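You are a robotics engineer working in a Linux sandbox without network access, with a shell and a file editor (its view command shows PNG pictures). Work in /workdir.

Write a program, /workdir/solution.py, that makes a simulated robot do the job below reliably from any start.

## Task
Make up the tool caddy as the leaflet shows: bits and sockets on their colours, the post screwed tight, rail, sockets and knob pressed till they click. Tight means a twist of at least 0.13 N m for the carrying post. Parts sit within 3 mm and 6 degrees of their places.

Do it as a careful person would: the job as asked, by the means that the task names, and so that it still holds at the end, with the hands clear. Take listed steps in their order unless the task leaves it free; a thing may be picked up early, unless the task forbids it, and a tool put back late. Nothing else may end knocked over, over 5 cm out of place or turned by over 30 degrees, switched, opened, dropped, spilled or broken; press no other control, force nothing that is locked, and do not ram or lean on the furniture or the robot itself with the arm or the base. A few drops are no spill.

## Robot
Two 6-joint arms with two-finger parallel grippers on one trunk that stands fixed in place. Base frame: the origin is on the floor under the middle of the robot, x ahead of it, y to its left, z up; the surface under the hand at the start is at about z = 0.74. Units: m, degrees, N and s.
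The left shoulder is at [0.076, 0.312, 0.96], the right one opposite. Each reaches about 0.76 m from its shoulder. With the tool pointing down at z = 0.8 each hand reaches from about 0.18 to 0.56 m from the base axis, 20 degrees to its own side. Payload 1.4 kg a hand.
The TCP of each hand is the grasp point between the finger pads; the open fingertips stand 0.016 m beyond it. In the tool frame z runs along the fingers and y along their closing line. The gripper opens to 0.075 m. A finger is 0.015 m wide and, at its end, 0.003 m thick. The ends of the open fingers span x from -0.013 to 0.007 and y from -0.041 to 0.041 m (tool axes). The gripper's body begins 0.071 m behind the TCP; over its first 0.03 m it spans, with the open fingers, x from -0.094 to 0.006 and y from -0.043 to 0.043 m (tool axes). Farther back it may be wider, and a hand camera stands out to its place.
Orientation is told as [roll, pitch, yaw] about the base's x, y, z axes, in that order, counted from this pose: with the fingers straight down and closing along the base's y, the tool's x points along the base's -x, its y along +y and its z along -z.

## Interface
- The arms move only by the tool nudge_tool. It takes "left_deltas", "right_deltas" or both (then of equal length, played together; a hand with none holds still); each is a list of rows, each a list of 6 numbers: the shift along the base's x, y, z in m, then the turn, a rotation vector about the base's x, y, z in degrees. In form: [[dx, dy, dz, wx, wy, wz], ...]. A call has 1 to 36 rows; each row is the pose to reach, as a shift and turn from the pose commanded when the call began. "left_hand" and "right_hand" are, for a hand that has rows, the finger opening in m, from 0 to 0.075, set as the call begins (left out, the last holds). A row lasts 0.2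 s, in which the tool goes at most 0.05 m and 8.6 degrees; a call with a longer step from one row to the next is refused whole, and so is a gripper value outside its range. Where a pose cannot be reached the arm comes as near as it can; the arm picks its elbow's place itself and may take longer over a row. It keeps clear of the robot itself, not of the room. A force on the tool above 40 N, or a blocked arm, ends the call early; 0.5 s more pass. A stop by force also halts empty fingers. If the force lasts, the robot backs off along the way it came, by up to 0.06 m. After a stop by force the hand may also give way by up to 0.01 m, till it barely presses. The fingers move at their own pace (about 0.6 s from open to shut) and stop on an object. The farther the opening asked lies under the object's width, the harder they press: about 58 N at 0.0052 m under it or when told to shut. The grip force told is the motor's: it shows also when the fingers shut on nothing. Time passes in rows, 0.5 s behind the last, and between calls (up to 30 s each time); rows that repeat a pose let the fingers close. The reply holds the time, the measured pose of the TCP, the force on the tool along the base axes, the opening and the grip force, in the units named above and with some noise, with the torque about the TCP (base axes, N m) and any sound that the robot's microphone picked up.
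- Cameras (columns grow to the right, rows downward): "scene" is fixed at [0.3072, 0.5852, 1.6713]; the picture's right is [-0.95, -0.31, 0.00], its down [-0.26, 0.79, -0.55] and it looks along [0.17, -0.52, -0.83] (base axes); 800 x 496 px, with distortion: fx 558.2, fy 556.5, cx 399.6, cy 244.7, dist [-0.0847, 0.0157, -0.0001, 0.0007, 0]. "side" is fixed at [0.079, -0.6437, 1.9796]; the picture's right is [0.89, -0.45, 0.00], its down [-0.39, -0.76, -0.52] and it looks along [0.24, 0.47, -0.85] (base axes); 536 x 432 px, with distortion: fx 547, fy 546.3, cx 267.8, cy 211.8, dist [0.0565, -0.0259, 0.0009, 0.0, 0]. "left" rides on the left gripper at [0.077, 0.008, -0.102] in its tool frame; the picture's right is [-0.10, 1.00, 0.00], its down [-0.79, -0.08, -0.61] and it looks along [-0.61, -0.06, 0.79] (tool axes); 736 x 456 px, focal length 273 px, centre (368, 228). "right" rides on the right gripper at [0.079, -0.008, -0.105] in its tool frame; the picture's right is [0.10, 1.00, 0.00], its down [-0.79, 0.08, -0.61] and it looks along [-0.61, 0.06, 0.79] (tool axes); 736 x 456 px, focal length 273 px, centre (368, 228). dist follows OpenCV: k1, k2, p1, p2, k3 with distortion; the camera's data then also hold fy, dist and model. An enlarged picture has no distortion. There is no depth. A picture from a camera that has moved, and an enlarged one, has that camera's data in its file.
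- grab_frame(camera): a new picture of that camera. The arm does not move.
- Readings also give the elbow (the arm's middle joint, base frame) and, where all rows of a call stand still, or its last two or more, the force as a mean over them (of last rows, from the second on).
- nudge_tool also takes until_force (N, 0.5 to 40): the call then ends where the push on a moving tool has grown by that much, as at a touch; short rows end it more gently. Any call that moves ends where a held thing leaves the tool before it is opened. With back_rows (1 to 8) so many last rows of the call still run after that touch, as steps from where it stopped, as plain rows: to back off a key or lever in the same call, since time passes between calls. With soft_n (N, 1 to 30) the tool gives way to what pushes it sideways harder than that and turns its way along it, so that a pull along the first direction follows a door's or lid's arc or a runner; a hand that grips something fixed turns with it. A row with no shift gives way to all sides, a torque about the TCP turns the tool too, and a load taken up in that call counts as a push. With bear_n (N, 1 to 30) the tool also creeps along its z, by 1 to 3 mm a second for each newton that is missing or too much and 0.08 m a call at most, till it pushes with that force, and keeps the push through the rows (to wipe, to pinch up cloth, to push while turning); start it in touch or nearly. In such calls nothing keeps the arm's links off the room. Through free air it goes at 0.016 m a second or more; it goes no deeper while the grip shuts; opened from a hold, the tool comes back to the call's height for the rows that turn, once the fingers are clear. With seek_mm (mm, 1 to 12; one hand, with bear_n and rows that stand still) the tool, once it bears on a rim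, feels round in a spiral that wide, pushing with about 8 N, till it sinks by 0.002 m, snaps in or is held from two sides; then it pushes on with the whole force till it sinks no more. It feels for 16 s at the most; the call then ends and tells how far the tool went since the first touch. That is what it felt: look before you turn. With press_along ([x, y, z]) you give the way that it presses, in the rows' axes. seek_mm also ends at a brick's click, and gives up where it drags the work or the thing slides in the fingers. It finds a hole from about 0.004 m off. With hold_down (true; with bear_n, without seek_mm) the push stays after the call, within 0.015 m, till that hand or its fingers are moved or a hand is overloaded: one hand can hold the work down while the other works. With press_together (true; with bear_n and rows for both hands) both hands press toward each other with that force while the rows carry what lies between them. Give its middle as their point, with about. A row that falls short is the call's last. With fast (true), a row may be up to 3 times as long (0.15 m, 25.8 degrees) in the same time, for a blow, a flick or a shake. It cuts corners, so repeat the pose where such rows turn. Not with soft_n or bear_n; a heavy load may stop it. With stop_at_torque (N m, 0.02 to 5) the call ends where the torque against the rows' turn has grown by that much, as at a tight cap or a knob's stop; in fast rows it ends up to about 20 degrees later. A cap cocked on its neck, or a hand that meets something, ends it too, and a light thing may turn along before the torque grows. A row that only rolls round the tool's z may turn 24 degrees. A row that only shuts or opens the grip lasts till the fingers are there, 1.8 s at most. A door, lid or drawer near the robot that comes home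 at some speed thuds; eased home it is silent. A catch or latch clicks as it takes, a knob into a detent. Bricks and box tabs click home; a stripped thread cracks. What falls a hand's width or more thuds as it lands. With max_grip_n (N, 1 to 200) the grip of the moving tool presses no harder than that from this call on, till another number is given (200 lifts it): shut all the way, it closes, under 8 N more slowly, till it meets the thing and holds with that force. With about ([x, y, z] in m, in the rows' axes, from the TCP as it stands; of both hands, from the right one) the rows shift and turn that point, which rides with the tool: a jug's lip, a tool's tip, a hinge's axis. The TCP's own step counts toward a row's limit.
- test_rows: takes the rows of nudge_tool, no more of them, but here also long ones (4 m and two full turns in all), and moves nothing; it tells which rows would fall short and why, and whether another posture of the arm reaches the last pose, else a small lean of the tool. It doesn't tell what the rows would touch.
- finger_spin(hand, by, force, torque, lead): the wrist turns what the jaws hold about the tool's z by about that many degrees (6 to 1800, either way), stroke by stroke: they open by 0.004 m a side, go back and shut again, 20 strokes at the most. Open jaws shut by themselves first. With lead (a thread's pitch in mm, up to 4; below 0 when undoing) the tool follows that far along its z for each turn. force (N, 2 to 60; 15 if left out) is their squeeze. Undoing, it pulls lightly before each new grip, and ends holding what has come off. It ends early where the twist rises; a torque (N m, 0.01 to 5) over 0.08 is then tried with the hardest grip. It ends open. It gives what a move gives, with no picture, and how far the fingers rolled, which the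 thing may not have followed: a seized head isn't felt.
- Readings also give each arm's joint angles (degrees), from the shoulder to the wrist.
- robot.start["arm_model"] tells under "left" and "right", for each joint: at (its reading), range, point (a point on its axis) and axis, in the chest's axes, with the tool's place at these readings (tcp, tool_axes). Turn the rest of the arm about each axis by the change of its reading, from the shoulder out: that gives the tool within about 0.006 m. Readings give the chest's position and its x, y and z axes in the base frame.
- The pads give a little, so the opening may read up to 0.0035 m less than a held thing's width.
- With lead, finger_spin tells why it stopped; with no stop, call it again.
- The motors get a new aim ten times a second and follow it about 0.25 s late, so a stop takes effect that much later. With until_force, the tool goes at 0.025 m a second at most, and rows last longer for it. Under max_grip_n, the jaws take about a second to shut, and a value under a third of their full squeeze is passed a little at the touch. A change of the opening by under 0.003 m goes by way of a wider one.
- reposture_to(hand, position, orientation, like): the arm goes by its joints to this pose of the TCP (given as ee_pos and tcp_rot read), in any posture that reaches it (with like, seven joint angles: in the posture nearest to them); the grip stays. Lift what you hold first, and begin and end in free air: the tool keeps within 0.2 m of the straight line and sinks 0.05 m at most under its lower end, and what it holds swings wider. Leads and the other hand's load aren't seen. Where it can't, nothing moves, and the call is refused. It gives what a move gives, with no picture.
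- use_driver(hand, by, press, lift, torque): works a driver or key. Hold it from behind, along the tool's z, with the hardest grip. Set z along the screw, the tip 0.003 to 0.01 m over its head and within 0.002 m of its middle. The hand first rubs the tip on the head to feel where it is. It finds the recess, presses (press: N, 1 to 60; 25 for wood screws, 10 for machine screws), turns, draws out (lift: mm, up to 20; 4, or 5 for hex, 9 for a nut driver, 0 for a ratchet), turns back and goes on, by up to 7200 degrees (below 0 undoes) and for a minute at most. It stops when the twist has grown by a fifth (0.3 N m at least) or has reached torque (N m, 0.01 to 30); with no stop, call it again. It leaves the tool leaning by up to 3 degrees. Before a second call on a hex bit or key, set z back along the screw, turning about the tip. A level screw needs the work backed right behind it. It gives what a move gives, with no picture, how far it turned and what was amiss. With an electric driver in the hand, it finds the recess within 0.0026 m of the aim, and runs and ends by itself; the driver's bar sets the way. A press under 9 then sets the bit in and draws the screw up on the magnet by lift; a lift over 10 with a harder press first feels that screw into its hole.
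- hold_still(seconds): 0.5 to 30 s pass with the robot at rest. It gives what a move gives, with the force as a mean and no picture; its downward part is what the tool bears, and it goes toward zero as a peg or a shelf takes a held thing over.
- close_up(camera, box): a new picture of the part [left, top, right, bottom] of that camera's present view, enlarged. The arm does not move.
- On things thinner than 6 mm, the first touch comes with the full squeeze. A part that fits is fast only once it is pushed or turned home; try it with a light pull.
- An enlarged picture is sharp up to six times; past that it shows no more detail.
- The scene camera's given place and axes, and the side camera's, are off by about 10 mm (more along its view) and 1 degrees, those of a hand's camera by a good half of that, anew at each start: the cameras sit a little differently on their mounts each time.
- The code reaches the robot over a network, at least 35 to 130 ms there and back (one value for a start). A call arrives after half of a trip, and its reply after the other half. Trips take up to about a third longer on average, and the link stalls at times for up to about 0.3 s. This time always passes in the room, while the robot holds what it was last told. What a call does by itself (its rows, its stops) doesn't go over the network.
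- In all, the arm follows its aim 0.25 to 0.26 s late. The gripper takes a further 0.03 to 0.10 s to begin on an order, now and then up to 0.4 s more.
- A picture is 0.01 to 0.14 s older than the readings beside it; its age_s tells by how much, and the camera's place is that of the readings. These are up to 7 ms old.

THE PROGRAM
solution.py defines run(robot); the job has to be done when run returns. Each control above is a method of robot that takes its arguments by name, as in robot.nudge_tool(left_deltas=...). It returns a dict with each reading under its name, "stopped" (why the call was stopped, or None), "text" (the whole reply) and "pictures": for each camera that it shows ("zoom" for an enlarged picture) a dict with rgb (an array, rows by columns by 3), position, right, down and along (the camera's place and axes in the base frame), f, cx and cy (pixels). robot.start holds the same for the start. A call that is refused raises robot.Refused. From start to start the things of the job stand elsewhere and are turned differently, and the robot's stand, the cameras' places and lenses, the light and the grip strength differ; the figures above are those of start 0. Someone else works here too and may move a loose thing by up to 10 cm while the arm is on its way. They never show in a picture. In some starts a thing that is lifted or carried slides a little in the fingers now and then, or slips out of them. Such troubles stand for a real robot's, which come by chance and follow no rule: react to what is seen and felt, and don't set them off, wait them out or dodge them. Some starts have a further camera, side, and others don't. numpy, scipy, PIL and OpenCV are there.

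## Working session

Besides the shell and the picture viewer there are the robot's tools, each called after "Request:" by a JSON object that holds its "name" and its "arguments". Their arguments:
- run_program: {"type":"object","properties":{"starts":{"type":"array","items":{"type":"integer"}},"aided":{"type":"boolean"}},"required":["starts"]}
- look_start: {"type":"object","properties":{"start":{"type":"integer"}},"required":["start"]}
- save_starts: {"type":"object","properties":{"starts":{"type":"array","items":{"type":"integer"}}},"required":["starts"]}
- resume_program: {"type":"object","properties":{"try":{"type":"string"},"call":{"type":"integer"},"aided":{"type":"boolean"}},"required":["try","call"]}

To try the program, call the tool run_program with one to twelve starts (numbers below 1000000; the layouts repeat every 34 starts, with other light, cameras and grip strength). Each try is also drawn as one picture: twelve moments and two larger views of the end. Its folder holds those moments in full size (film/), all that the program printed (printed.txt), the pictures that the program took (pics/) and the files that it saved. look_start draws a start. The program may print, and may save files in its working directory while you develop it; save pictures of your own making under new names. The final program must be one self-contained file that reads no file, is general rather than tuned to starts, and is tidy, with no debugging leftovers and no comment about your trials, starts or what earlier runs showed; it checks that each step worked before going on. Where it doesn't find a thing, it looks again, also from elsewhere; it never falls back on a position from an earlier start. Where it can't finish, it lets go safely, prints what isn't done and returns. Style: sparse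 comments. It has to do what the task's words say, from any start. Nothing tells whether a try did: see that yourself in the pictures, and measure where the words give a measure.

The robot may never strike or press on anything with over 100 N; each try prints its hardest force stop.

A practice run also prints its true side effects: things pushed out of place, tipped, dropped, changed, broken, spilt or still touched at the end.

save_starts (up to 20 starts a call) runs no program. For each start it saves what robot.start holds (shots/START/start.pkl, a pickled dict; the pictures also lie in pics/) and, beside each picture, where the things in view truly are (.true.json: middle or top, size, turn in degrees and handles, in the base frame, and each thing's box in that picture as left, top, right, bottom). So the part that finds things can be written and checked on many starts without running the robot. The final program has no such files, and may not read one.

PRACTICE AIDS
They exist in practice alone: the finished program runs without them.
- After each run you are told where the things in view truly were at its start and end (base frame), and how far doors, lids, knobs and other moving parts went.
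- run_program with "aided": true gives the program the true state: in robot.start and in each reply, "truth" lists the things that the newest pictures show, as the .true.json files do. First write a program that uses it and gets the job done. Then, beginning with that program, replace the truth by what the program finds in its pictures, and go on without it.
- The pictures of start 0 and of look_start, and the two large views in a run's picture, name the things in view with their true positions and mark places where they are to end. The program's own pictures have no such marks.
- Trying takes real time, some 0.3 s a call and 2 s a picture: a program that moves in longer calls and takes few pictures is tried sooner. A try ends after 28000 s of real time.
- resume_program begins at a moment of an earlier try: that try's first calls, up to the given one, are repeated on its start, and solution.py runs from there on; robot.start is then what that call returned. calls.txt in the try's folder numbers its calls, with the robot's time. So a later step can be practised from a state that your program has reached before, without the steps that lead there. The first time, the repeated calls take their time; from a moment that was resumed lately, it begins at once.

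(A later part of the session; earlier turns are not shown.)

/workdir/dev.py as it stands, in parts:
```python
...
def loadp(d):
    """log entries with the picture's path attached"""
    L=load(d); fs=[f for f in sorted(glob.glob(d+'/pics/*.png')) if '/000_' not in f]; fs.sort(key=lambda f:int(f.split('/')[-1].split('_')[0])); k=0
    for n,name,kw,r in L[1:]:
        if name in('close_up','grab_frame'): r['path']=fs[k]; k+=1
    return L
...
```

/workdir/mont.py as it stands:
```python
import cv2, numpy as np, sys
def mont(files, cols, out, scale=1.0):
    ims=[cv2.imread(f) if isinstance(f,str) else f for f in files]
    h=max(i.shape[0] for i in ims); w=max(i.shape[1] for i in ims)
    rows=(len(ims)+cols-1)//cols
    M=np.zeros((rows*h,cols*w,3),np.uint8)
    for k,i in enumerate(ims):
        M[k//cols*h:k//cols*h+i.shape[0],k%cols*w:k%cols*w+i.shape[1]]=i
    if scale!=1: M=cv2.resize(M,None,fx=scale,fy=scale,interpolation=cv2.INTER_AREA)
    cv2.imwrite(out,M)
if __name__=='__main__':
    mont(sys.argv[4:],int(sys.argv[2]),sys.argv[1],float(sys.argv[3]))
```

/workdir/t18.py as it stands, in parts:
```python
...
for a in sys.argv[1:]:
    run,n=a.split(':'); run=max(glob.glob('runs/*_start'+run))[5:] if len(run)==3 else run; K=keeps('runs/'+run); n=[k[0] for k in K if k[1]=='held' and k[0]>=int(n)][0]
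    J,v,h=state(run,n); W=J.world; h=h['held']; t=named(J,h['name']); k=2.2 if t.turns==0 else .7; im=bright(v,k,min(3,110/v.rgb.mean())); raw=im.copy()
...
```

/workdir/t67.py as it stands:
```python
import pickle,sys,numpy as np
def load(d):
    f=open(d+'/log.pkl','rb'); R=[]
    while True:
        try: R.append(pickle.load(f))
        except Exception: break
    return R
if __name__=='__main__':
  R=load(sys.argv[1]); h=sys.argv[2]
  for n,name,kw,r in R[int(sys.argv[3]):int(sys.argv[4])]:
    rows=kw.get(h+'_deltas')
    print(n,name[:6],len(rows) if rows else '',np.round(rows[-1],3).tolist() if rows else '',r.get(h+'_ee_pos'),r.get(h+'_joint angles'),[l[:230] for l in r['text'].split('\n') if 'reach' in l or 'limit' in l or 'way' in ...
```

Request:
{"name": "run_program", "arguments": {"starts": [169,170,171,172,173,174,175,176,178,179,180,181], "aided": true}}

```text
start 169: the program ran to its end; ended at 1751 s after 1202 calls; force stops 0; side effects: none; picture: runs/047_start169/film.png
truly, at the start (base frame, m): caddy base middle [0.49, 0.026, 0.757], turned -88.0 degrees; bit holder middle [0.556, 0.351, 0.754], turned -91.0 degrees; red ringed bit middle [0.44, 0.31, 0.769], turned -91.0 degrees; orange ringed bit middle [0.485, 0.345, 0.769], turned -91.0 degrees; yellow ringed bit middle [0.442, 0.418, 0.769], turned -91.0 degrees; green ringed bit middle [0.486, 0.381, 0.769], turned -91.0 degrees; blue ringed bit middle [0.485, 0.309, 0.769], turned -91.0 degrees; purple ringed bit middle [0.441, 0.382, 0.769], turned -91.0 degrees; white ringed bit middle [0.487, 0.417, 0.769], turned -91.0 degrees; black ringed bit middle [0.441, 0.346, 0.769], turned -91.0 degrees; pocket level middle [0.297, 0.178, 0.751], turned -150.0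 degrees; bit driver middle [0.518, -0.321, 0.757], turned -90.0 degrees; socket rail middle [0.518, -0.169, 0.753], turned 0.0 degrees; red ringed socket middle [0.652, -0.053, 0.754], turned -52.0 degrees; orange ringed socket middle [0.352, -0.178, 0.754], turned -17.0 degrees; yellow ringed socket middle [0.298, -0.109, 0.754], turned -51.0 degrees
truly, at the end (base frame, m): caddy base middle [0.412, 0.064, 0.757], turned -89.0 degrees; bit holder middle [0.35, 0.063, 0.766], turned -89.0 degrees; red ringed bit middle [0.348, 0.14, 0.785], turned -78.0 degrees; orange ringed bit middle [0.349, 0.118, 0.785], turned 91.0 degrees; yellow ringed bit middle [0.349, 0.095, 0.785], turned 102.0 degrees; green ringed bit middle [0.349, 0.074, 0.785], turned -108.0 degrees; blue ringed bit middle [0.35, 0.052, 0.785], turned 91.0 degrees; purple ringed bit middle [0.351, 0.029, 0.785], turned 101.0 degrees; white ringed bit middle [0.351, 0.008, 0.785], turned 101.0 degrees; black ringed bit middle [0.352, -0.015, 0.785], turned 177.0 degrees; pocket level middle [0.439, 0.137, 0.767], turned 91.0 degrees; bit driver middle [0.481, 0.065, 0.769], turned -178.0 degrees; socket rail middle [0.398, 0.063, 0.766], turned -88.0 degrees; red ringed socket middle [0.396, 0.153, 0.78], turned -65.0 degrees; orange ringed socket middle [0.397, 0.117, 0.78], turned -38.0 degrees; yellow ringed socket middle [0.398, 0.081, 0.78], turned 109.0 degrees
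rail: it slipped out of the fingers
A view is left out: stopped in row 2 (right hand): the held thing left the tool; the commanded pose is now the measured one
red socket: it does not go in
red socket: it does not go in
red socket: it does not go in
The caddy is made up.

start 170: the program ran to its end; ended at 1321 s after 873 calls; force stops 0; side effects: none; picture: runs/047_start170/film.png
truly, at the start (base frame, m): caddy base middle [0.485, 0.031, 0.757], turned -95.0 degrees; bit holder middle [0.539, 0.317, 0.754], turned 74.0 degrees; red ringed bit middle [0.433, 0.26, 0.769], turned -90.0 degrees; orange ringed bit middle [0.478, 0.296, 0.769], turned -90.0 degrees; yellow ringed bit middle [0.433, 0.368, 0.769], turned -90.0 degrees; green ringed bit middle [0.478, 0.332, 0.769], turned -90.0 degrees; blue ringed bit middle [0.478, 0.26, 0.769], turned -90.0 degrees; purple ringed bit middle [0.433, 0.332, 0.769], turned -90.0 degrees; white ringed bit middle [0.478, 0.368, 0.769], turned -90.0 degrees; black ringed bit middle [0.433, 0.296, 0.769], turned -90.0 degrees; pocket level middle [0.711, 0.359, 0.751], turned 67.0 degrees; bit driver middle [0.47, -0.424, 0.753], turned -94.0 degrees; socket rail middle [0.518, -0.169, 0.753], turned 0.0 degrees; red ringed socket middle [0.466, -0.335, 0.758], turned 93.0 degrees; orange ringed socket middle [0.632, 0.002, 0.754], turned -130.0 degrees; yellow ringed socket middle [0.582, -0.345, 0.758], turned -117.0 degrees
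truly, at the end (base frame, m): caddy base middle [0.404, 0.048, 0.757], turned -94.0 degrees; bit holder middle [0.341, 0.053, 0.766], turned -94.0 degrees; red ringed bit middle [0.347, 0.13, 0.785], turned -83.0 degrees; orange ringed bit middle [0.345, 0.108, 0.785], turned -174.0 degrees; yellow ringed bit middle [0.343, 0.086, 0.785], turned 124.0 degrees; green ringed bit middle [0.342, 0.064, 0.785], turned -114.0 degrees; blue ringed bit middle [0.341, 0.042, 0.785], turned 105.0 degrees; purple ringed bit middle [0.339, 0.02, 0.785], turned 94.0 degrees; white ringed bit middle [0.337, -0.001, 0.785], turned 136.0 degrees; black ringed bit middle [0.336, -0.024, 0.785], turned 176.0 degrees; pocket level middle [0.437, 0.118, 0.767], turned -94.0 degrees; bit driver middle [0.472, 0.044, 0.769], turned 176.0 degrees; socket rail middle [0.39, 0.049, 0.766], turned -95.0 degrees; red ringed socket middle [0.397, 0.139, 0.78], turned 147.0 degrees; orange ringed socket middle [0.394, 0.103, 0.781], turned 165.0 degrees; yellow ringed socket middle [0.391, 0.067, 0.78], turned -51.0 degrees
orange socket: it does not go in
orange socket: it does not go in
white bit: the arm does not get there
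The caddy is made up.

start 171: the program ran to its end; ended at 1500 s after 1015 calls; force stops 0; side effects: none; picture: runs/047_start171/film.png
truly, at the start (base frame, m): caddy base middle [0.474, -0.08, 0.757], turned 92.0 degrees; bit holder middle [0.706, 0.271, 0.75], turned -84.0 degrees; red ringed bit middle [0.433, 0.16, 0.769], turned -90.0 degrees; orange ringed bit middle [0.478, 0.196, 0.769], turned -90.0 degrees; yellow ringed bit middle [0.433, 0.268, 0.769], turned -90.0 degrees; green ringed bit middle [0.478, 0.232, 0.769], turned -90.0 degrees; blue ringed bit middle [0.478, 0.16, 0.769], turned -90.0 degrees; purple ringed bit middle [0.433, 0.232, 0.769], turned -90.0 degrees; white ringed bit middle [0.478, 0.268, 0.769], turned -90.0 degrees; black ringed bit middle [0.433, 0.196, 0.769], turned -90.0 degrees; pocket level middle [0.668, -0.013, 0.751], turned 162.0 degrees; bit driver middle [0.393, -0.396, 0.757], turned 85.0 degrees; socket rail middle [0.518, -0.269, 0.753], turned 0.0 degrees; red ringed socket middle [0.613, -0.114, 0.754], turned -127.0 degrees; orange ringed socket middle [0.603, -0.076, 0.754], turned 82.0 degrees; yellow ringed socket middle [0.672, -0.18, 0.754], turned -86.0 degrees
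truly, at the end (base frame, m): caddy base middle [0.368, -0.058, 0.757], turned 94.0 degrees; bit holder middle [0.43, -0.054, 0.766], turned 94.0 degrees; red ringed bit middle [0.435, -0.13, 0.785], turned -128.0 degrees; orange ringed bit middle [0.433, -0.109, 0.785], turned 174.0 degrees; yellow ringed bit middle [0.432, -0.086, 0.785], turned -176.0 degrees; green ringed bit middle [0.431, -0.065, 0.785], turned -10.0 degrees; blue ringed bit middle [0.429, -0.043, 0.785], turned 0.0 degrees; purple ringed bit middle [0.428, -0.021, 0.785], turned -11.0 degrees; white ringed bit middle [0.426, 0.001, 0.785], turned -26.0 degrees; black ringed bit middle [0.414, 0.132, 0.749], turned -110.0 degrees; pocket level middle [0.345, -0.133, 0.767], turned 94.0 degrees; bit driver middle [0.298, -0.062, 0.769], turned 4.0 degrees; socket rail middle [0.382, -0.057, 0.766], turned 94.0 degrees; red ringed socket middle [0.388, -0.147, 0.78], turned -82.0 degrees; orange ringed socket middle [0.386, -0.111, 0.78], turned 125.0 degrees; yellow ringed socket middle [0.383, -0.075, 0.781], turned -61.0 degrees
level: it is not where it was
red socket: it does not go in
purple socket: the fingers did not get round it
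The caddy is made up.

start 172: the program ran to its end; ended at 1301 s after 873 calls; force stops 0; side effects: none; picture: runs/047_start172/film.png
truly, at the start (base frame, m): caddy base middle [0.514, -0.115, 0.757], turned -91.0 degrees; bit holder middle [0.526, 0.169, 0.754], turned -101.0 degrees; red ringed bit middle [0.433, 0.11, 0.769], turned -90.0 degrees; orange ringed bit middle [0.478, 0.146, 0.769], turned -90.0 degrees; yellow ringed bit middle [0.433, 0.218, 0.769], turned -90.0 degrees; green ringed bit middle [0.478, 0.182, 0.769], turned -90.0 degrees; blue ringed bit middle [0.478, 0.11, 0.769], turned -90.0 degrees; purple ringed bit middle [0.433, 0.182, 0.769], turned -90.0 degrees; white ringed bit middle [0.478, 0.218, 0.769], turned -90.0 degrees; black ringed bit middle [0.433, 0.146, 0.769], turned -90.0 degrees; pocket level middle [0.682, 0.077, 0.751], turned 112.0 degrees; bit driver middle [0.398, -0.478, 0.757], turned 104.0 degrees; socket rail middle [0.335, -0.281, 0.749], turned 69.0 degrees; red ringed socket middle [0.685, -0.087, 0.754], turned -127.0 degrees; orange ringed socket middle [0.367, -0.087, 0.754], turned 79.0 degrees; yellow ringed socket middle [0.73, -0.363, 0.754], turned 114.0 degrees
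truly, at the end (base frame, m): caddy base middle [0.427, -0.102, 0.757], turned -90.0 degrees; bit holder middle [0.364, -0.103, 0.766], turned -90.0 degrees; red ringed bit middle [0.364, -0.026, 0.785], turned 140.0 degrees; orange ringed bit middle [0.364, -0.048, 0.785], turned -90.0 degrees; yellow ringed bit middle [0.364, -0.07, 0.785], turned -150.0 degrees; green ringed bit middle [0.364, -0.092, 0.785], turned -168.0 degrees; blue ringed bit middle [0.364, -0.114, 0.785], turned -170.0 degrees; purple ringed bit middle [0.364, -0.135, 0.785], turned -180.0 degrees; white ringed bit middle [0.364, -0.158, 0.785], turned -180.0 degrees; black ringed bit middle [0.365, -0.18, 0.785], turned -45.0 degrees; pocket level middle [0.454, -0.03, 0.767], turned 90.0 degrees; bit driver middle [0.496, -0.103, 0.769], turned -179.0 degrees; socket rail middle [0.413, -0.102, 0.766], turned -90.0 degrees; red ringed socket middle [0.412, -0.012, 0.78], turned -117.0 degrees; orange ringed socket middle [0.413, -0.048, 0.78], turned 119.0 degrees; yellow ringed socket middle [0.413, -0.084, 0.78], turned 175.0 degrees
knob: it is not where it was
purple socket: it does not go in
The caddy is made up.

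start 173: the program ran to its end; ended at 1161 s after 796 calls; force stops 0; side effects: none; picture: runs/047_start173/film.png
truly, at the start (base frame, m): caddy base middle [0.505, -0.041, 0.757], turned 176.0 degrees; bit holder middle [0.62, 0.201, 0.754], turned -90.0 degrees; red ringed bit middle [0.505, 0.158, 0.769], turned -90.0 degrees; orange ringed bit middle [0.55, 0.194, 0.769], turned -90.0 degrees; yellow ringed bit middle [0.505, 0.266, 0.769], turned -90.0 degrees; green ringed bit middle [0.55, 0.23, 0.769], turned -90.0 degrees; blue ringed bit middle [0.55, 0.158, 0.769], turned -90.0 degrees; purple ringed bit middle [0.505, 0.23, 0.769], turned -90.0 degrees; white ringed bit middle [0.55, 0.266, 0.769], turned -90.0 degrees; black ringed bit middle [0.505, 0.194, 0.769], turned -90.0 degrees; pocket level middle [0.538, 0.379, 0.751], turned -40.0 degrees; bit driver middle [0.395, -0.482, 0.753], turned 177.0 degrees; socket rail middle [0.705, -0.136, 0.749], turned 103.0 degrees; red ringed socket middle [0.573, -0.248, 0.758], turned 143.0 degrees; orange ringed socket middle [0.522, -0.518, 0.754], turned 90.0 degrees; yellow ringed socket middle [0.346, -0.217, 0.754], turned -45.0 degrees
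truly, at the end (base frame, m): caddy base middle [0.459, -0.046, 0.757], turned 175.0 degrees; bit holder middle [0.464, 0.016, 0.766], turned 175.0 degrees; red ringed bit middle [0.541, 0.01, 0.785], turned -113.0 degrees; orange ringed bit middle [0.519, 0.012, 0.785], turned -82.0 degrees; yellow ringed bit middle [0.497, 0.014, 0.785], turned -96.0 degrees; green ringed bit middle [0.474, 0.016, 0.785], turned -95.0 degrees; blue ringed bit middle [0.453, 0.018, 0.785], turned -95.0 degrees; purple ringed bit middle [0.431, 0.02, 0.785], turned -95.0 degrees; white ringed bit middle [0.409, 0.021, 0.785], turned -95.0 degrees; black ringed bit middle [0.387, 0.023, 0.785], turned -164.0 degrees; pocket level middle [0.528, -0.08, 0.767], turned -5.0 degrees; bit driver middle [0.453, -0.115, 0.769], turned 85.0 degrees; socket rail middle [0.46, -0.032, 0.766], turned 175.0 degrees; red ringed socket middle [0.55, -0.04, 0.78], turned -143.0 degrees; orange ringed socket middle [0.514, -0.037, 0.781], turned -165.0 degrees; yellow ringed socket middle [0.478, -0.034, 0.78], turned 40.0 degrees
knob: it is not where it was
The caddy is made up.

start 174: the program ran to its end; ended at 1335 s after 951 calls; force stops 0; side effects: none; picture: runs/047_start174/film.png
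truly, at the start (base frame, m): caddy base middle [0.55, -0.097, 0.757], turned 3.0 degrees; bit holder middle [0.557, 0.219, 0.754], turned -82.0 degrees; red ringed bit middle [0.449, 0.161, 0.769], turned -82.0 degrees; orange ringed bit middle [0.488, 0.203, 0.769], turned -82.0 degrees; yellow ringed bit middle [0.434, 0.268, 0.769], turned -82.0 degrees; green ringed bit middle [0.483, 0.238, 0.769], turned -82.0 degrees; blue ringed bit middle [0.493, 0.167, 0.769], turned -82.0 degrees; purple ringed bit middle [0.439, 0.232, 0.769], turned -82.0 degrees; white ringed bit middle [0.478, 0.274, 0.769], turned -82.0 degrees; black ringed bit middle [0.444, 0.197, 0.769], turned -82.0 degrees; pocket level middle [0.568, 0.043, 0.751], turned -12.0 degrees; bit driver middle [0.518, -0.421, 0.757], turned -90.0 degrees; socket rail middle [0.518, -0.269, 0.753], turned 0.0 degrees; red ringed socket middle [0.455, -0.478, 0.754], turned 71.0 degrees; orange ringed socket middle [0.387, -0.01, 0.754], turned 150.0 degrees; yellow ringed socket middle [0.71, -0.387, 0.754], turned 2.0 degrees
truly, at the end (base frame, m): caddy base middle [0.419, -0.024, 0.757], turned 3.0 degrees; bit holder middle [0.422, -0.085, 0.766], turned 3.0 degrees; red ringed bit middle [0.345, -0.089, 0.785], turned -134.0 degrees; orange ringed bit middle [0.367, -0.088, 0.785], turned -108.0 degrees; yellow ringed bit middle [0.389, -0.087, 0.785], turned -97.0 degrees; green ringed bit middle [0.411, -0.086, 0.785], turned -97.0 degrees; blue ringed bit middle [0.433, -0.085, 0.785], turned -96.0 degrees; purple ringed bit middle [0.455, -0.083, 0.785], turned -86.0 degrees; white ringed bit middle [0.477, -0.082, 0.785], turned -175.0 degrees; black ringed bit middle [0.499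, -0.081, 0.785], turned -168.0 degrees; pocket level middle [0.345, 0.0, 0.767], turned -177.0 degrees; bit driver middle [0.415, 0.046, 0.769], turned -87.0 degrees; socket rail middle [0.42, -0.038, 0.766], turned 3.0 degrees; red ringed socket middle [0.33, -0.043, 0.78], turned -123.0 degrees; orange ringed socket middle [0.366, -0.041, 0.781], turned 35.0 degrees; yellow ringed socket middle [0.402, -0.039, 0.78], turned -62.0 degrees
yellow socket: it is not where it was
purple socket: it is not where it was
The caddy is made up.

start 175: the program ran to its end; ended at 2465 s after 1857 calls; force stops 1, the hardest at 40 N; side effects: none; picture: runs/047_start175/film.png
truly, at the start (base frame, m): caddy base middle [0.568, -0.022, 0.757], turned -90.0 degrees; bit holder middle [0.635, 0.284, 0.754], turned -92.0 degrees; red ringed bit middle [0.519, 0.245, 0.769], turned -92.0 degrees; orange ringed bit middle [0.565, 0.28, 0.769], turned -92.0 degrees; yellow ringed bit middle [0.523, 0.353, 0.769], turned -92.0 degrees; green ringed bit middle [0.566, 0.316, 0.769], turned -92.0 degrees; blue ringed bit middle [0.564, 0.244, 0.769], turned -92.0 degrees; purple ringed bit middle [0.521, 0.317, 0.769], turned -92.0 degrees; white ringed bit middle [0.568, 0.352, 0.769], turned -92.0 degrees; black ringed bit middle [0.52, 0.281, 0.769], turned -92.0 degrees; pocket level middle [0.331, 0.257, 0.751], turned -92.0 degrees; bit driver middle [0.568, -0.371, 0.757], turned -90.0 degrees; socket rail middle [0.568, -0.219, 0.753], turned 0.0 degrees; red ringed socket middle [0.533, -0.283, 0.758], turned 176.0 degrees; orange ringed socket middle [0.762, -0.385, 0.754], turned 16.0 degrees; yellow ringed socket middle [0.417, 0.036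, 0.754], turned -66.0 degrees
truly, at the end (base frame, m): caddy base middle [0.434, -0.047, 0.757], turned -91.0 degrees; bit holder middle [0.372, -0.045, 0.766], turned -91.0 degrees; red ringed bit middle [0.374, 0.032, 0.785], turned -6.0 degrees; orange ringed bit middle [0.373, 0.01, 0.785], turned -170.0 degrees; yellow ringed bit middle [0.373, -0.012, 0.785], turned -172.0 degrees; green ringed bit middle [0.372, -0.034, 0.785], turned 177.0 degrees; blue ringed bit middle [0.372, -0.056, 0.785], turned -155.0 degrees; purple ringed bit middle [0.371, -0.078, 0.785], turned -162.0 degrees; white ringed bit middle [0.37, -0.1, 0.785], turned -172.0 degrees; black ringed bit middle [0.37, -0.122, 0.785], turned -130.0 degrees; pocket level middle [0.465, 0.025, 0.767], turned -91.0 degrees; bit driver middle [0.503, -0.049, 0.769], turned 179.0 degrees; socket rail middle [0.42, -0.046, 0.766], turned -91.0 degrees; red ringed socket middle [0.422, 0.044, 0.78], turned -97.0 degrees; orange ringed socket middle [0.422, 0.008, 0.78], turned 51.0 degrees; yellow ringed socket middle [0.421, -0.028, 0.78], turned 111.0 degrees
orange socket: it is not where it was
orange socket: it is not where it was
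orange socket: it is not where it was
blue socket: stopped in row 2 (right hand): the force on the tool passed its limit at 40 N (the readings are from after the stop); the commanded pose is now the measured one
blue socket: it is not where it was
blue socket: it has shifted
blue socket: it is not where it was
the blue socket cannot be put in place
the blue socket cannot be put in place
Not done: blue socket

start 176: the program ran to its end; ended at 1281 s after 836 calls; force stops 0; side effects: none; picture: runs/047_start176/film.png
truly, at the start (base frame, m): caddy base middle [0.339, -0.029, 0.757], turned -15.0 degrees; bit holder middle [0.569, 0.279, 0.754], turned -79.0 degrees; red ringed bit middle [0.461, 0.218, 0.769], turned -91.0 degrees; orange ringed bit middle [0.507, 0.253, 0.769], turned -91.0 degrees; yellow ringed bit middle [0.463, 0.326, 0.769], turned -91.0 degrees; green ringed bit middle [0.507, 0.289, 0.769], turned -91.0 degrees; blue ringed bit middle [0.506, 0.217, 0.769], turned -91.0 degrees; purple ringed bit middle [0.462, 0.29, 0.769], turned -91.0 degrees; white ringed bit middle [0.508, 0.325, 0.769], turned -91.0 degrees; black ringed bit middle [0.462, 0.254, 0.769], turned -91.0 degrees; pocket level middle [0.576, 0.039, 0.751], turned -93.0 degrees; bit driver middle [0.58, -0.434, 0.756], turned -78.0 degrees; socket rail middle [0.518, -0.219, 0.753], turned 0.0 degrees; red ringed socket middle [0.605, -0.072, 0.754], turned -163.0 degrees; orange ringed socket middle [0.542, -0.33, 0.758], turned -13.0 degrees; yellow ringed socket middle [0.555, -0.049, 0.754], turned -50.0 degrees
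truly, at the end (base frame, m): caddy base middle [0.377, -0.029, 0.757], turned -17.0 degrees; bit holder middle [0.358, -0.087, 0.766], turned -17.0 degrees; red ringed bit middle [0.285, -0.065, 0.785], turned 163.0 degrees; orange ringed bit middle [0.306, -0.071, 0.785], turned -137.0 degrees; yellow ringed bit middle [0.327, -0.078, 0.785], turned -107.0 degrees; green ringed bit middle [0.348, -0.084, 0.785], turned -137.0 degrees; blue ringed bit middle [0.369, -0.09, 0.785], turned -116.0 degrees; purple ringed bit middle [0.39, -0.097, 0.785], turned -117.0 degrees; white ringed bit middle [0.411, -0.103, 0.785], turned -106.0 degrees; black ringed bit middle [0.432, -0.109, 0.785], turned -107.0 degrees; pocket level middle [0.316, 0.019, 0.767], turned 163.0 degrees; bit driver middle [0.398, 0.037, 0.769], turned -107.0 degrees; socket rail middle [0.373, -0.042, 0.766], turned -17.0 degrees; red ringed socket middle [0.286, -0.016, 0.78], turned -112.0 degrees; orange ringed socket middle [0.321, -0.026, 0.78], turned -140.0 degrees; yellow ringed socket middle [0.355, -0.037, 0.78], turned -28.0 degrees
red socket: it does not go in
The caddy is made up.

start 178: the program ran to its end; ended at 1242 s after 894 calls; force stops 0; side effects: none; picture: runs/047_start178/film.png
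truly, at the start (base frame, m): caddy base middle [0.513, -0.176, 0.757], turned -91.0 degrees; bit holder middle [0.329, -0.022, 0.75], turned 98.0 degrees; red ringed bit middle [0.456, 0.094, 0.769], turned -90.0 degrees; orange ringed bit middle [0.501, 0.13, 0.769], turned -90.0 degrees; yellow ringed bit middle [0.456, 0.202, 0.769], turned -90.0 degrees; green ringed bit middle [0.501, 0.166, 0.769], turned -90.0 degrees; blue ringed bit middle [0.501, 0.094, 0.769], turned -90.0 degrees; purple ringed bit middle [0.456, 0.166, 0.769], turned -90.0 degrees; white ringed bit middle [0.501, 0.202, 0.769], turned -90.0 degrees; black ringed bit middle [0.456, 0.13, 0.769], turned -90.0 degrees; pocket level middle [0.657, 0.152, 0.755], turned 92.0 degrees; bit driver middle [0.518, -0.521, 0.757], turned -90.0 degrees; socket rail middle [0.518, -0.369, 0.753], turned 0.0 degrees; red ringed socket middle [0.672, -0.419, 0.754], turned 120.0 degrees; orange ringed socket middle [0.338, -0.216, 0.754], turned -48.0 degrees; yellow ringed socket middle [0.346, -0.347, 0.754], turned 60.0 degrees
truly, at the end (base frame, m): caddy base middle [0.407, -0.119, 0.757], turned -90.0 degrees; bit holder middle [0.345, -0.118, 0.766], turned -91.0 degrees; red ringed bit middle [0.346, -0.041, 0.785], turned -163.0 degrees; orange ringed bit middle [0.346, -0.063, 0.785], turned -160.0 degrees; yellow ringed bit middle [0.346, -0.085, 0.785], turned -118.0 degrees; green ringed bit middle [0.345, -0.107, 0.785], turned -167.0 degrees; blue ringed bit middle [0.345, -0.13, 0.785], turned 151.0 degrees; purple ringed bit middle [0.345, -0.151, 0.785], turned -102.0 degrees; white ringed bit middle [0.345, -0.173, 0.785], turned -158.0 degrees; black ringed bit middle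 [0.345, -0.195, 0.785], turned -53.0 degrees; pocket level middle [0.435, -0.047, 0.767], turned -90.0 degrees; bit driver middle [0.477, -0.119, 0.769], turned 180.0 degrees; socket rail middle [0.393, -0.119, 0.766], turned -90.0 degrees; red ringed socket middle [0.394, -0.029, 0.78], turned 159.0 degrees; orange ringed socket middle [0.394, -0.065, 0.78], turned 32.0 degrees; yellow ringed socket middle [0.393, -0.101, 0.78], turned -119.0 degrees
red bit: it is not where it was
purple bit: it has shifted
black bit: it is not where it was
The caddy is made up.

start 179: the program ran to its end; ended at 1671 s after 1164 calls; force stops 0; side effects: none; picture: runs/047_start179/film.png
truly, at the start (base frame, m): caddy base middle [0.474, -0.173, 0.757], turned -14.0 degrees; bit holder middle [0.57, 0.119, 0.754], turned -87.0 degrees; red ringed bit middle [0.458, 0.069, 0.769], turned -87.0 degrees; orange ringed bit middle [0.501, 0.108, 0.769], turned -87.0 degrees; yellow ringed bit middle [0.451, 0.177, 0.769], turned -87.0 degrees; green ringed bit middle [0.499, 0.144, 0.769], turned -87.0 degrees; blue ringed bit middle [0.503, 0.072, 0.769], turned -87.0 degrees; purple ringed bit middle [0.454, 0.141, 0.769], turned -87.0 degrees; white ringed bit middle [0.496, 0.18, 0.769], turned -87.0 degrees; black ringed bit middle [0.456, 0.105, 0.769], turned -87.0 degrees; pocket level middle [0.531, 0.136, 0.755], turned 89.0 degrees; bit driver middle [0.519, -0.521, 0.757], turned -90.0 degrees; socket rail middle [0.518, -0.369, 0.753], turned 0.0 degrees; red ringed socket middle [0.669, -0.222, 0.754], turned -146.0 degrees; orange ringed socket middle [0.427, -0.47, 0.758], turned 99.0 degrees; yellow ringed socket middle [0.537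, -0.638, 0.754], turned -57.0 degrees
truly, at the end (base frame, m): caddy base middle [0.392, -0.104, 0.757], turned -14.0 degrees; bit holder middle [0.376, -0.164, 0.766], turned -14.0 degrees; red ringed bit middle [0.301, -0.145, 0.785], turned -142.0 degrees; orange ringed bit middle [0.323, -0.15, 0.785], turned -115.0 degrees; yellow ringed bit middle [0.344, -0.156, 0.785], turned -92.0 degrees; green ringed bit middle [0.365, -0.161, 0.785], turned -74.0 degrees; blue ringed bit middle [0.387, -0.167, 0.785], turned -136.0 degrees; purple ringed bit middle [0.408, -0.172, 0.785], turned -75.0 degrees; white ringed bit middle [0.429, -0.178, 0.785], turned -54.0 degrees; black ringed bit middle [0.451, -0.183, 0.785], turned -151.0 degrees; pocket level middle [0.329, -0.059, 0.767], turned -14.0 degrees; bit driver middle [0.409, -0.036, 0.769], turned -104.0 degrees; socket rail middle [0.388, -0.117, 0.766], turned -15.0 degrees; red ringed socket middle [0.301, -0.094, 0.78], turned -52.0 degrees; orange ringed socket middle [0.336, -0.104, 0.78], turned -86.0 degrees; yellow ringed socket middle [0.371, -0.113, 0.78], turned 136.0 degrees
post: it does not go in
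red socket: it does not go in
purple socket: it slipped out of the fingers
A view is left out: stopped in row 1 (right hand): the held thing left the tool; the commanded pose is now the measured one
purple socket: it slipped out of the fingers
A view is left out: stopped in row 1 (right hand): the held thing left the tool; the commanded pose is now the measured one
purple bit: it is not where it was
Not done: driver

start 180: the program ran to its end; ended at 2002 s after 1498 calls; force stops 0; side effects: none; picture: runs/047_start180/film.png
truly, at the start (base frame, m): caddy base middle [0.519, 0.035, 0.757], turned -93.0 degrees; bit holder middle [0.546, 0.307, 0.754], turned -90.0 degrees; red ringed bit middle [0.431, 0.264, 0.769], turned -90.0 degrees; orange ringed bit middle [0.476, 0.3, 0.769], turned -90.0 degrees; yellow ringed bit middle [0.431, 0.372, 0.769], turned -90.0 degrees; green ringed bit middle [0.476, 0.336, 0.769], turned -90.0 degrees; blue ringed bit middle [0.476, 0.264, 0.769], turned -90.0 degrees; purple ringed bit middle [0.431, 0.336, 0.769], turned -90.0 degrees; white ringed bit middle [0.476, 0.372, 0.769], turned -90.0 degrees; black ringed bit middle [0.431, 0.3, 0.769], turned -90.0 degrees; pocket level middle [0.601, 0.298, 0.755], turned -86.0 degrees; bit driver middle [0.315, -0.234, 0.753], turned 160.0 degrees; socket rail middle [0.518, -0.169, 0.753], turned 0.0 degrees; red ringed socket middle [0.665, -0.085, 0.754], turned -151.0 degrees; orange ringed socket middle [0.355, 0.114, 0.754], turned -90.0 degrees; yellow ringed socket middle [0.527, -0.312, 0.758], turned 50.0 degrees
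truly, at the end (base frame, m): caddy base middle [0.417, 0.054, 0.757], turned -93.0 degrees; bit holder middle [0.354, 0.058, 0.766], turned -93.0 degrees; red ringed bit middle [0.359, 0.135, 0.785], turned -83.0 degrees; orange ringed bit middle [0.358, 0.113, 0.785], turned 97.0 degrees; yellow ringed bit middle [0.356, 0.091, 0.785], turned -173.0 degrees; green ringed bit middle [0.355, 0.069, 0.785], turned -123.0 degrees; blue ringed bit middle [0.354, 0.047, 0.785], turned 127.0 degrees; purple ringed bit middle [0.352, 0.025, 0.785], turned 166.0 degrees; white ringed bit middle [0.351, 0.003, 0.785], turned 133.0 degrees; black ringed bit middle [0.35, -0.019, 0.785], turned -153.0 degrees; pocket level middle [0.45, 0.125, 0.767], turned 86.0 degrees; bit driver middle [0.486, 0.051, 0.769], turned 177.0 degrees; socket rail middle [0.515, -0.22, 0.756], turned 0.0 degrees; red ringed socket middle [0.665, -0.085, 0.754], turned -151.0 degrees; orange ringed socket middle [0.352, 0.219, 0.754], turned -50.0 degrees; yellow ringed socket middle [0.527, -0.312, 0.758], turned 50.0 degrees
rail: it slipped out of the fingers
the rail cannot be put in place
white bit: it has slid in the fingers
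the rail cannot be put in place
Not done: rail, red socket, orange socket, yellow socket, green socket, blue socket, purple socket

start 181: the program ran to its end; ended at 1205 s after 838 calls; force stops 0; side effects: none; picture: runs/047_start181/film.png
truly, at the start (base frame, m): caddy base middle [0.513, -0.117, 0.757], turned -92.0 degrees; bit holder middle [0.579, 0.148, 0.754], turned 113.0 degrees; red ringed bit middle [0.433, 0.11, 0.769], turned -90.0 degrees; orange ringed bit middle [0.478, 0.146, 0.769], turned -90.0 degrees; yellow ringed bit middle [0.433, 0.218, 0.769], turned -90.0 degrees; green ringed bit middle [0.478, 0.182, 0.769], turned -90.0 degrees; blue ringed bit middle [0.478, 0.11, 0.769], turned -90.0 degrees; purple ringed bit middle [0.433, 0.182, 0.769], turned -90.0 degrees; white ringed bit middle [0.478, 0.218, 0.769], turned -90.0 degrees; black ringed bit middle [0.433, 0.146, 0.769], turned -90.0 degrees; pocket level middle [0.709, 0.102, 0.751], turned -35.0 degrees; bit driver middle [0.419, -0.592, 0.753], turned -99.0 degrees; socket rail middle [0.518, -0.319, 0.753], turned 0.0 degrees; red ringed socket middle [0.56, -0.412, 0.758], turned -165.0 degrees; orange ringed socket middle [0.289, -0.443, 0.754], turned -36.0 degrees; yellow ringed socket middle [0.724, -0.469, 0.754], turned 41.0 degrees
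truly, at the end (base frame, m): caddy base middle [0.444, -0.113, 0.757], turned -92.0 degrees; bit holder middle [0.382, -0.111, 0.766], turned -92.0 degrees; red ringed bit middle [0.384, -0.034, 0.785], turned -13.0 degrees; orange ringed bit middle [0.384, -0.056, 0.785], turned -82.0 degrees; yellow ringed bit middle [0.383, -0.078, 0.785], turned -163.0 degrees; green ringed bit middle [0.382, -0.1, 0.785], turned -112.0 degrees; blue ringed bit middle [0.381, -0.122, 0.785], turned -123.0 degrees; purple ringed bit middle [0.381, -0.145, 0.785], turned 177.0 degrees; white ringed bit middle [0.38, -0.167, 0.785], turned -58.0 degrees; black ringed bit middle [0.379, -0.188, 0.785], turned -49.0 degrees; pocket level middle [0.475, -0.041, 0.767], turned -92.0 degrees; bit driver middle [0.513, -0.116, 0.769], turned 178.0 degrees; socket rail middle [0.43, -0.112, 0.766], turned -92.0 degrees; red ringed socket middle [0.433, -0.022, 0.78], turned -125.0 degrees; orange ringed socket middle [0.432, -0.058, 0.78], turned 115.0 degrees; yellow ringed socket middle [0.431, -0.094, 0.78], turned 49.0 degrees
yellow socket: it does not go in
The caddy is made up.
```

```bash
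cd /workdir; grep -c . dry.txt; grep "NONE\|LOST" dry.txt | cut -c1-200; echo ---171; grep -n "take black\|bits \[" runs/047_start171/dbg.txt | cut -c1-150; n=$(grep -n "take black" runs/047_start171/dbg.txt | head -1 | cut -d: -f1); sed -n "$n,\$p" runs/047_start171/dbg.txt | grep -v "settle\|tip" | cut -c1-120 | head -50
```

```text
40
122(20) drag [-0.08 -0.02] r-0.6/0> blur-2.9/0> | lev:r-8.9/37>l-0.7/15 screw:r-2.3/0 kno:NONE(0.714) rai:r-9.5/7>r-4.1/15 gre:r-4.6/24 bla:r-4.5/47 9s
124(22) drag [-0.08  0.04] l-0.5/0> purr-2.9/0> | dri:r-4.9/7>l-1.6/7 screw:l-2.4/0 rai:r-9.8/0>l-4.1/15 yel:r-3.4/0 blu:LOST hol:l-5.4/8>r-0.4/7 8s
130(28) drag [-0.06  0.  ] r-0.7/0> holl-2.5/0> | lev:l-4.6/45 screw:r-2.9/0 rai:r-10.2/15>r-4.1/15 gre:l-4.0/16 blu:LOST hol:l-3.2/0>r-0.4/0 whi:l-3.6/29 bla:r-3.6/42 9s
130(28) drag [-0.06  0.01] r-0.6/0> holl-2.5/0> | lev:l-5.0/46 screw:r-3.4/0 rai:r-11.1/22>r-4.1/15 gre:r-4.3/15 blu:LOST hol:l-3.4/0>r-0.9/0 whi:l-3.2/22 bla:r-3.6/42 7s
136(0) drag [-0.08  0.02] l-0.7/0> | lev:l-9.5/47>l-0.8/7 dri:r-4.2/0>l-1.4/0 screw:l-2.6/0 kno:r-3.8/46 rai:r-9.9/7>l-4.1/15 ora:r-4.2/46 yel:r-3.3/15 blu:LOST 7s
142(6) drag [0.03 0.  ] l-0.8/7> | lev:LOST screw:r-1.7/0 rai:r-9.1/7>r-4.4/15 yel:r-3.7/15 gre:r-5.8/47 19s
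143(7) drag [-0.08 -0.02] r-0.6/0> blur-2.9/0> purr-2.9/0> | lev:r-14.3/54>l-0.7/15 screw:r-2.3/0 kno:r-3.8/46 rai:r-9.5/7>r-4.1/15 yel:LOST gre:r-3.9/8 bla:l-3.4/29 33s
---171
11:  63 bits [0.25 0.52 0.35 0.33 0.48 0.41 0.43 0.33] [0.11 0.15 0.11 0.11 0.09 0.13 0.12 0.33]
42: 120 bits [0.36 0.45 0.37 0.32 0.59 0.41 0.41 0.41] [0.13 0.17 0.13 0.13 0.09 0.15 0.13 0.34]
366: 614 bits [0.37 0.56 0.37 0.34 0.54 0.42 0.51 0.43] [0.13 0.22 0.13 0.13 0.11 0.14 0.13 0.33]
592: 908 take black bit left -1.7 final tilt 0 [0.425 0.193 0.744]
 908 take black bit left -1.7 final tilt 0 [0.425 0.193 0.744]
 912    sight 0.55 [-1.5  3.2  0.2 -4.4  1.4  0.2]
 919    grip 8.0 of 9.3 [ 1.3  0.8  1.4  0.1  0.3 -0.1]
 923    held first 0.67
 923    held 0.70 79 [-0.  -0.5 -2.6  0.1 -0.9  0. ]
 923    base first 0.84
 923    base 0.87 219 [-1.3  1.5  1.1  0.   0.1 -0.3]
 923    carrier 0.90 181 [ 0.4 -0.1  0.5 -0.   0.  -0.2]
 927    go [ 0.4  0.  14.  -1.7] [ 1.3  2.5 12.   0.5 -0.1  0. ] 
 928    go [ 1.3  2.5  0.  -3. ] [ 1.3  2.2 10.7 -0.   0.5  0.2] 
 929    go [ 1.3  2.5  0.  -6. ] [ 2.   2.1  9.6 -0.1  0.6  0.1] 
 933    base 0.90 223 [ 1.8 -1.9  1.3  0.   0.1  0.2]
 933    seated black bit 0.50 [-2.2  1.9 -0.7  0.  -0.  -0. ]
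 933 == black bit t=1392 cpu=52 MB=265
 933 == base t=1392 cpu=52 MB=265
 946 find base 0.92 [-1.1  1.8  0.9  0.1  0.2 -0.2]
 946    seated level 0.54 [-0.   0.1  2.6 -1.7 -0.1  0.3]
 946    seated driver 0.56 [ 0.5  0.4  2.4 -0.3  0.2  0.3]
 946    seated holder 0.48 [ 1.3 -1.5  3.5 -2.1  0.   0.2]
 946    seated red bit 0.56 [ 0.6  0.5 -0.5  0.1  0.1  0. ]
 946    seated orange bit 0.39 [ 0.3  0.2 -0.1  0.1  0.1 -0. ]
 946    seated yellow bit 0.52 [-0.2 -0.2 -4.2 -0.  -0.1  0. ]
 946    seated green bit 0.62 [ 0.4 -0.3  2.7  0.  -0.  -0. ]
 946    seated blue bit 0.48 [ 0.3 -0.  -4.9  0.2  0.   0. ]
 946    seated purple bit 0.50 [ 0.3 -0.7  3.2 -0.1 -0.  -0. ]
 946    seated white bit 0.42 [-0.2 -0.9  2.2  0.  -0.  -0. ]
 946    seated black bit 0.25 [-1.7  0.  -3.2 -0.   0.2 -0. ]
 946 == base t=1408 cpu=53 MB=265
 997    base first 0.80
 997    base first 0.74
 997    base first 0.78
 997 find base 0.89 [-0.1 -0.3  0.7  0.4  0.   0.4]
 997 tray 0.60
 997 tray 0.59
 997 leaflet 0.49
 997 block 0.57
 997 found holder 0.70 [-0.005  0.007  1.     0.421 -0.056  0.758]
 997 found black bit 0.37 [ 0.001 -0.     1.     0.416  0.02   0.757]
 997 == holder t=1467 cpu=63 MB=523
 997 == base t=1467 cpu=63 MB=523
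1012 find base 0.96 [ 0.1 -1.2  1.3 -0.   0.2 -0.3]
1012    seated level 0.62 [0.2 0.9 0.7 0.5 0.  0.7]
1012    seated driver 0.60 [1.9 1.5 0.2 0.9 0.6 0.3]
1012    seated holder 0.56 [ 0.8  0.3  0.8  0.6 -0.4 -0.4]
1012    seated red bit 0.53 [ 2.2  0.4  0.9 -0.1 -0.   0. ]
1012    seated orange bit 0.57 [ 1.8  0.8  1.4 -0.2 -0.1  0. ]
1012    seated yellow bit 0.63 [ 2.5  0.7  0.7 -0.2 -0.1  0. ]
1012    seated green bit 0.56 [ 2.7  0.7  0.   0.1 -0.1  0. ]
1012    seated blue bit 0.46 [ 2.5  0.5 -1.2  0.1 -0.1  0. ]
1012    seated purple bit 0.47 [ 2.9  0.4 -0.8  0.  -0.  -0. ]
```

```bash
cd /workdir; echo ---175; grep "take \|TROUBLE\|STUCK\|found blue s\|found orange s\|sweep\|stop" runs/047_start175/dbg.txt | awk '$1>380 && $1<1250' | cut -c1-130 | head -60; echo ---179; grep "driver" runs/047_start179/dbg.txt | cut -c1-130
```

```text
---175
 396 take red socket right -0.5 final tilt 8 [ 0.51  -0.295  0.744]
 426 take orange socket right -8.9 staging tilt 49 [ 0.737 -0.403  0.741]
 430 TROUBLE orange socket it is not where it was
 468 found orange socket 0.51 [ 0.001  0.001  1.     0.736 -0.403  0.741]
 468 found blue socket 0.63 [-0.     0.001  1.     0.728 -0.28   0.741]
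 468 take orange socket right -9.3 staging tilt 49 [ 0.736 -0.403  0.741]
 473 TROUBLE orange socket it is not where it was
 534 found orange socket 0.40 [ 0.    -0.001  1.     0.739 -0.401  0.74 ]
 534 found blue socket 0.75 [-0.001  0.001  1.     0.727 -0.281  0.74 ]
 534 take orange socket right -10.6 staging tilt 49 [ 0.739 -0.401  0.74 ]
 539 TROUBLE orange socket it is not where it was
 577 found orange socket 0.28 [ 0.001 -0.     1.     0.74  -0.402  0.739]
 577 found blue socket 0.57 [-0.001  0.001  1.     0.729 -0.28   0.738]
 577 take holder left -27.6 staging tilt 26 [0.627 0.269 0.745]
 599 take holder right -12.0 final tilt 47 [0.461 0.12  0.74 ]
 608 sweep orange socket [0.078 0.    0.016] [ 0.634 -0.293  0.801] [-0.07  -0.106  0.   ]
 631 take orange socket right -3.8 final tilt 47 [ 0.676 -0.498  0.739]
 657 take yellow socket right -2.1 final tilt 8 [0.322 0.1   0.741]
 683 take green socket right -3.3 final tilt 8 [ 0.384 -0.219  0.74 ]
 725 take blue socket right -4.4 final tilt 47 [ 0.729 -0.28   0.738]
 731 stop stopped in row 2 (right hand): the force on the tool passed its limit at 40 N (the reading
 732 TROUBLE blue socket stopped in row 2 (right hand): the force on the tool passed its limit at 40 N (the readings are from afte
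 732 take blue socket right -9.2 staging tilt 54 [ 0.737 -0.281  0.74 ]
 735 TROUBLE blue socket it is not where it was
 774 found blue socket 0.48 [ 0.001 -0.     1.     0.726 -0.282  0.741]
 774 take blue socket right -6.6 final tilt 47 [ 0.726 -0.282  0.741]
 779 TROUBLE blue socket it has shifted
 779 take holder right -4.8 final tilt 47 [0.464 0.119 0.74 ]
 788 sweep blue socket [0.04 0.   0.02] [ 0.644 -0.211  0.796] [-0.04  -0.121  0.   ]
 810 take blue socket right -3.8 final tilt 47 [ 0.7   -0.389  0.744]
 814 TROUBLE blue socket it is not where it was
 875 found blue socket 0.41 [ 0.025 -0.016 -1.     0.693 -0.383  0.767]
 875 take tray right -0.1 staging tilt 0 [ 0.547 -0.311  0.74 ]
 914 found blue socket 0.53 [ 0.052 -0.033 -0.998  0.692 -0.382  0.768]
 954 found blue socket 0.57 [ 0.002 -0.023 -1.     0.698 -0.383  0.764]
1015 found blue socket 0.49 [ 0.011 -0.023 -1.     0.698 -0.383  0.764]
1054 found blue socket 0.58 [ 0.027 -0.002 -1.     0.696 -0.383  0.766]
1092 found blue socket 0.58 [ 0.015 -0.009 -1.     0.697 -0.383  0.765]
1092 STUCK the blue socket cannot be put in place
1153 found blue socket 0.53 [ 0.02  -0.028 -0.999  0.697 -0.383  0.766]
1153 take purple socket right -7.7 staging tilt 49 [ 0.701 -0.106  0.74 ]
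1172 take purple socket right -0.4 final tilt 0 [0.281 0.043 0.74 ]
1199 take holder right -3.1 final tilt 30 [0.464 0.121 0.741]
1223 take red bit left -0.9 final tilt 0 [0.51  0.234 0.744]
1249 take orange bit left -2.0 final tilt 16 [0.557 0.267 0.744]
---179
  63 found driver 0.59 [ 0.01  -0.004  1.     0.496 -0.526  0.745]
 105 take driver right -0.5 final tilt 1 [ 0.496 -0.526  0.745]
 132    seated driver 0.51 [-0.6  0.3  3.2 -0.2  1.   0.1]
 138    seated driver 0.64 [-1.4  0.6  0.5 -0.2  0.7  0.2]
 138 == driver t=187 cpu=20 MB=259
1039    seated driver 0.67 [ 0.3 -0.8  3.2 -0.1 -0.6  0.1]
1079 found driver 0.59 [ 0.002  0.003  1.     0.394 -0.04   0.756]
1079 == driver t=1563 cpu=55 MB=259
1089    seated driver 0.68 [ 0.2 -0.8  3.2 -0.3 -0.7  0.1]
1152 found driver 0.56 [ 0.006 -0.002  1.     0.392 -0.04   0.754]
1152 == driver t=1649 cpu=60 MB=259
1162    seated driver 0.64 [ 0.1 -0.7  3.3 -0.2 -0.5  0.1]
```

```bash
cd /workdir; cat > t70.py <<'E'
from t33 import *
from mont import mont
def shots(dr,ns,g=1.4):
    L=loadp(dr); out=[]
    for m,name,kw,rep in L[1:]:
        if m in ns and 'path' in rep:
            im=np.clip(pic(rep['path'])['rgb'][:,:,::-1]*g,0,255).astype(np.uint8).copy(); cv2.putText(im,'%s %d'%(dr[-3:],m),(5,22),0,.7,(0,255,255),2); out.append(im)
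    return out
if __name__=='__main__':
    ims=[]
    for a in sys.argv[3:]:
        d,ns=a.split(':'); ims+=shots(sorted(glob.glob('runs/*_start'+d))[-1],[int(n) for n in ns.split(',')])
    mont(ims,int(sys.argv[1]),'o.png',float(sys.argv[2]))
E
python3 t70.py 3 .62 171:912,923,933 175:430,473,729,735,779,814; awk '$1>=426 && $1<=431 || $1>=725 && $1<=736 || $1>=774 && $1<=815' runs/047_start175/dbg.txt | grep -v "found\|tray\|bits\|block\|leaf" | cut -c1-130;  python3 t67.py runs/047_start175 right 726 734 | cut -c1-150
```

```text
 426    base 0.99 156 [ 0.5 -0.2  1.2 -0.  -0.2 -0.1]
 426    seated red socket 0.73 [ 0.9 -0.2  1.9 -0.1 -0.   0. ]
 426 == red socket t=638 cpu=29 MB=264
 426 == base t=638 cpu=29 MB=264
 426 take orange socket right -8.9 staging tilt 49 [ 0.737 -0.403  0.741]
 430    sight 0.00 [-1.   1.4 -0.1 -0.   0.   0. ]
 430 TROUBLE orange socket it is not where it was
 725    base 0.94 173 [ 0.9  0.6  0.7 -0.3  0.1 -0.1]
 725    seated green socket 0.70 [0.4 0.6 1.9 0.2 0.1 0. ]
 725 == green socket t=1055 cpu=57 MB=264
 725 == base t=1055 cpu=57 MB=264
 725 take blue socket right -4.4 final tilt 47 [ 0.729 -0.28   0.738]
 729    sight 0.82 [ 7.9 -1.3  1.2  0.   0.   0. ]
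 730    settle 1 [ 3.6 -1.1  7.3] lead [ 9.3 -0.8 17.8]
 731 stop stopped in row 2 (right hand): the force on the tool passed its limit at 40 N (the reading
 731 stretch 0.32042186501372405
 732 relax [14.7 -0.1  6.   0.   1.6 -0. ] None
 732 TROUBLE blue socket stopped in row 2 (right hand): the force on the tool passed its limit at 40 N (the readings are from afte
 732 take blue socket right -9.2 staging tilt 54 [ 0.737 -0.281  0.74 ]
 735    sight 0.04 [-0.7  2.5 -0.   0.   0.   0. ]
 735 TROUBLE blue socket it is not where it was
 774 find base 0.93 [-1.1 -1.2  0.3 -0.2  0.1  0. ]
 774 take blue socket right -6.6 final tilt 47 [ 0.726 -0.282  0.741]
 777    still moving
 779    sight 0.81 [10.3  1.7  2.4 -0.  -0.1 -0. ]
 779 TROUBLE blue socket it has shifted
 779 take holder right -4.8 final tilt 47 [0.464 0.119 0.74 ]
 783    sight 0.79 [ 1.3 -1.1  0.1 -0.2  0.   0.1]
 784    settle 1 [-0.   0.3  2. ] lead [-0.6 -0.8 -3.3]
 786    settle 2 [-0.8 -0.9 -0.4] lead [-0.9 -1.1 -3.5]
 787    settle 1 [0.2 0.3 0.3] lead [-0.7 -0.9 -3.2]
 788    grip 23.5 of 24.0 [ 0.2  0.   0.   0.  -0.3  0. ]
 788 sweep blue socket [0.04 0.   0.02] [ 0.644 -0.211  0.796] [-0.04  -0.121  0.   ]
 790    held 0.82 153 [ 0.4  0.1 -0.1 -0.1  0.2  0.3]
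 790    tip 0.4
 795    settle 2 [ 1.4 -0.3 -1. ] lead [5.1 0.  6. ]
 798    settle 2 [0.3 0.4 0.7] lead [ 3.4 -0.8  6.1]
 804    held 0.82 156 [-0.2 -0.3  0.3 -0.   0.3  0.1]
 804    tip 0.6
 806    settle 2 [0.6 0.5 1. ] lead [4.3 1.5 3.3]
 807    go [-0. -0. -4. -1.] [-1.2 -1.  -0.2 -0.1  0.4 -0. ] 
 810 take blue socket right -3.8 final tilt 47 [ 0.7   -0.389  0.744]
 814    sight 0.13 [ 0.6  8.4  0.4  0.   0.  -0. ]
 814 TROUBLE blue socket it is not where it was
726 nudge_ 4 [-0.0, -0.0, 0.084, -0.006, 0.003, -0.0] [0.4154, -0.0487, 0.9324] [43.2, 27.1, 0.0, 83.7, 62.6, 96.2, -107.8] []
727 nudge_ 14 [0.308, -0.218, 0.006, 76.832, -13.734, -126.945] [0.7234, -0.2644, 0.9462] [3.5, 59.5, 0.0, 37.3, 29.9, 91.5, -1.3] []
728 nudge_ 7 [0.028, 0.002, -0.11, 0.002, -0.042, 0.0] [0.7441, -0.2635, 0.8209] [3.5, 74.4, 0.0, 35.2, 19.1, 91.4, -1.4] []
729 close_   None None []
730 nudge_ 2 [0.013, -0.001, -0.013, 0.383, -1.754, -0.086] [0.7542, -0.2631, 0.8003] [3.4, 80.8, 0.0, 27.4, 19.5, 91.1, -1.3] []
731 nudge_ 2 [0.003, -0.001, -0.005, 0.068, -0.808, -0.174] [0.7564, -0.2624, 0.8083] [3.5, 78.9, 0.0, 30.4, 17.1, 91.2, -1.2] ['stopped in row 2 (rig
732 repost   [0.7514, -0.2626, 0.7928] [3.5, 80.0, 0.0, 30.7, 17.4, 91.2, -1.2] []
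733 nudge_ 2 [-0.004, -0.0, 0.03, -0.0, 0.006, -0.0] [0.7545, -0.2619, 0.8399] [3.5, 75.7, 0.0, 29.9, 20.7, 91.2, -1.2] []
```

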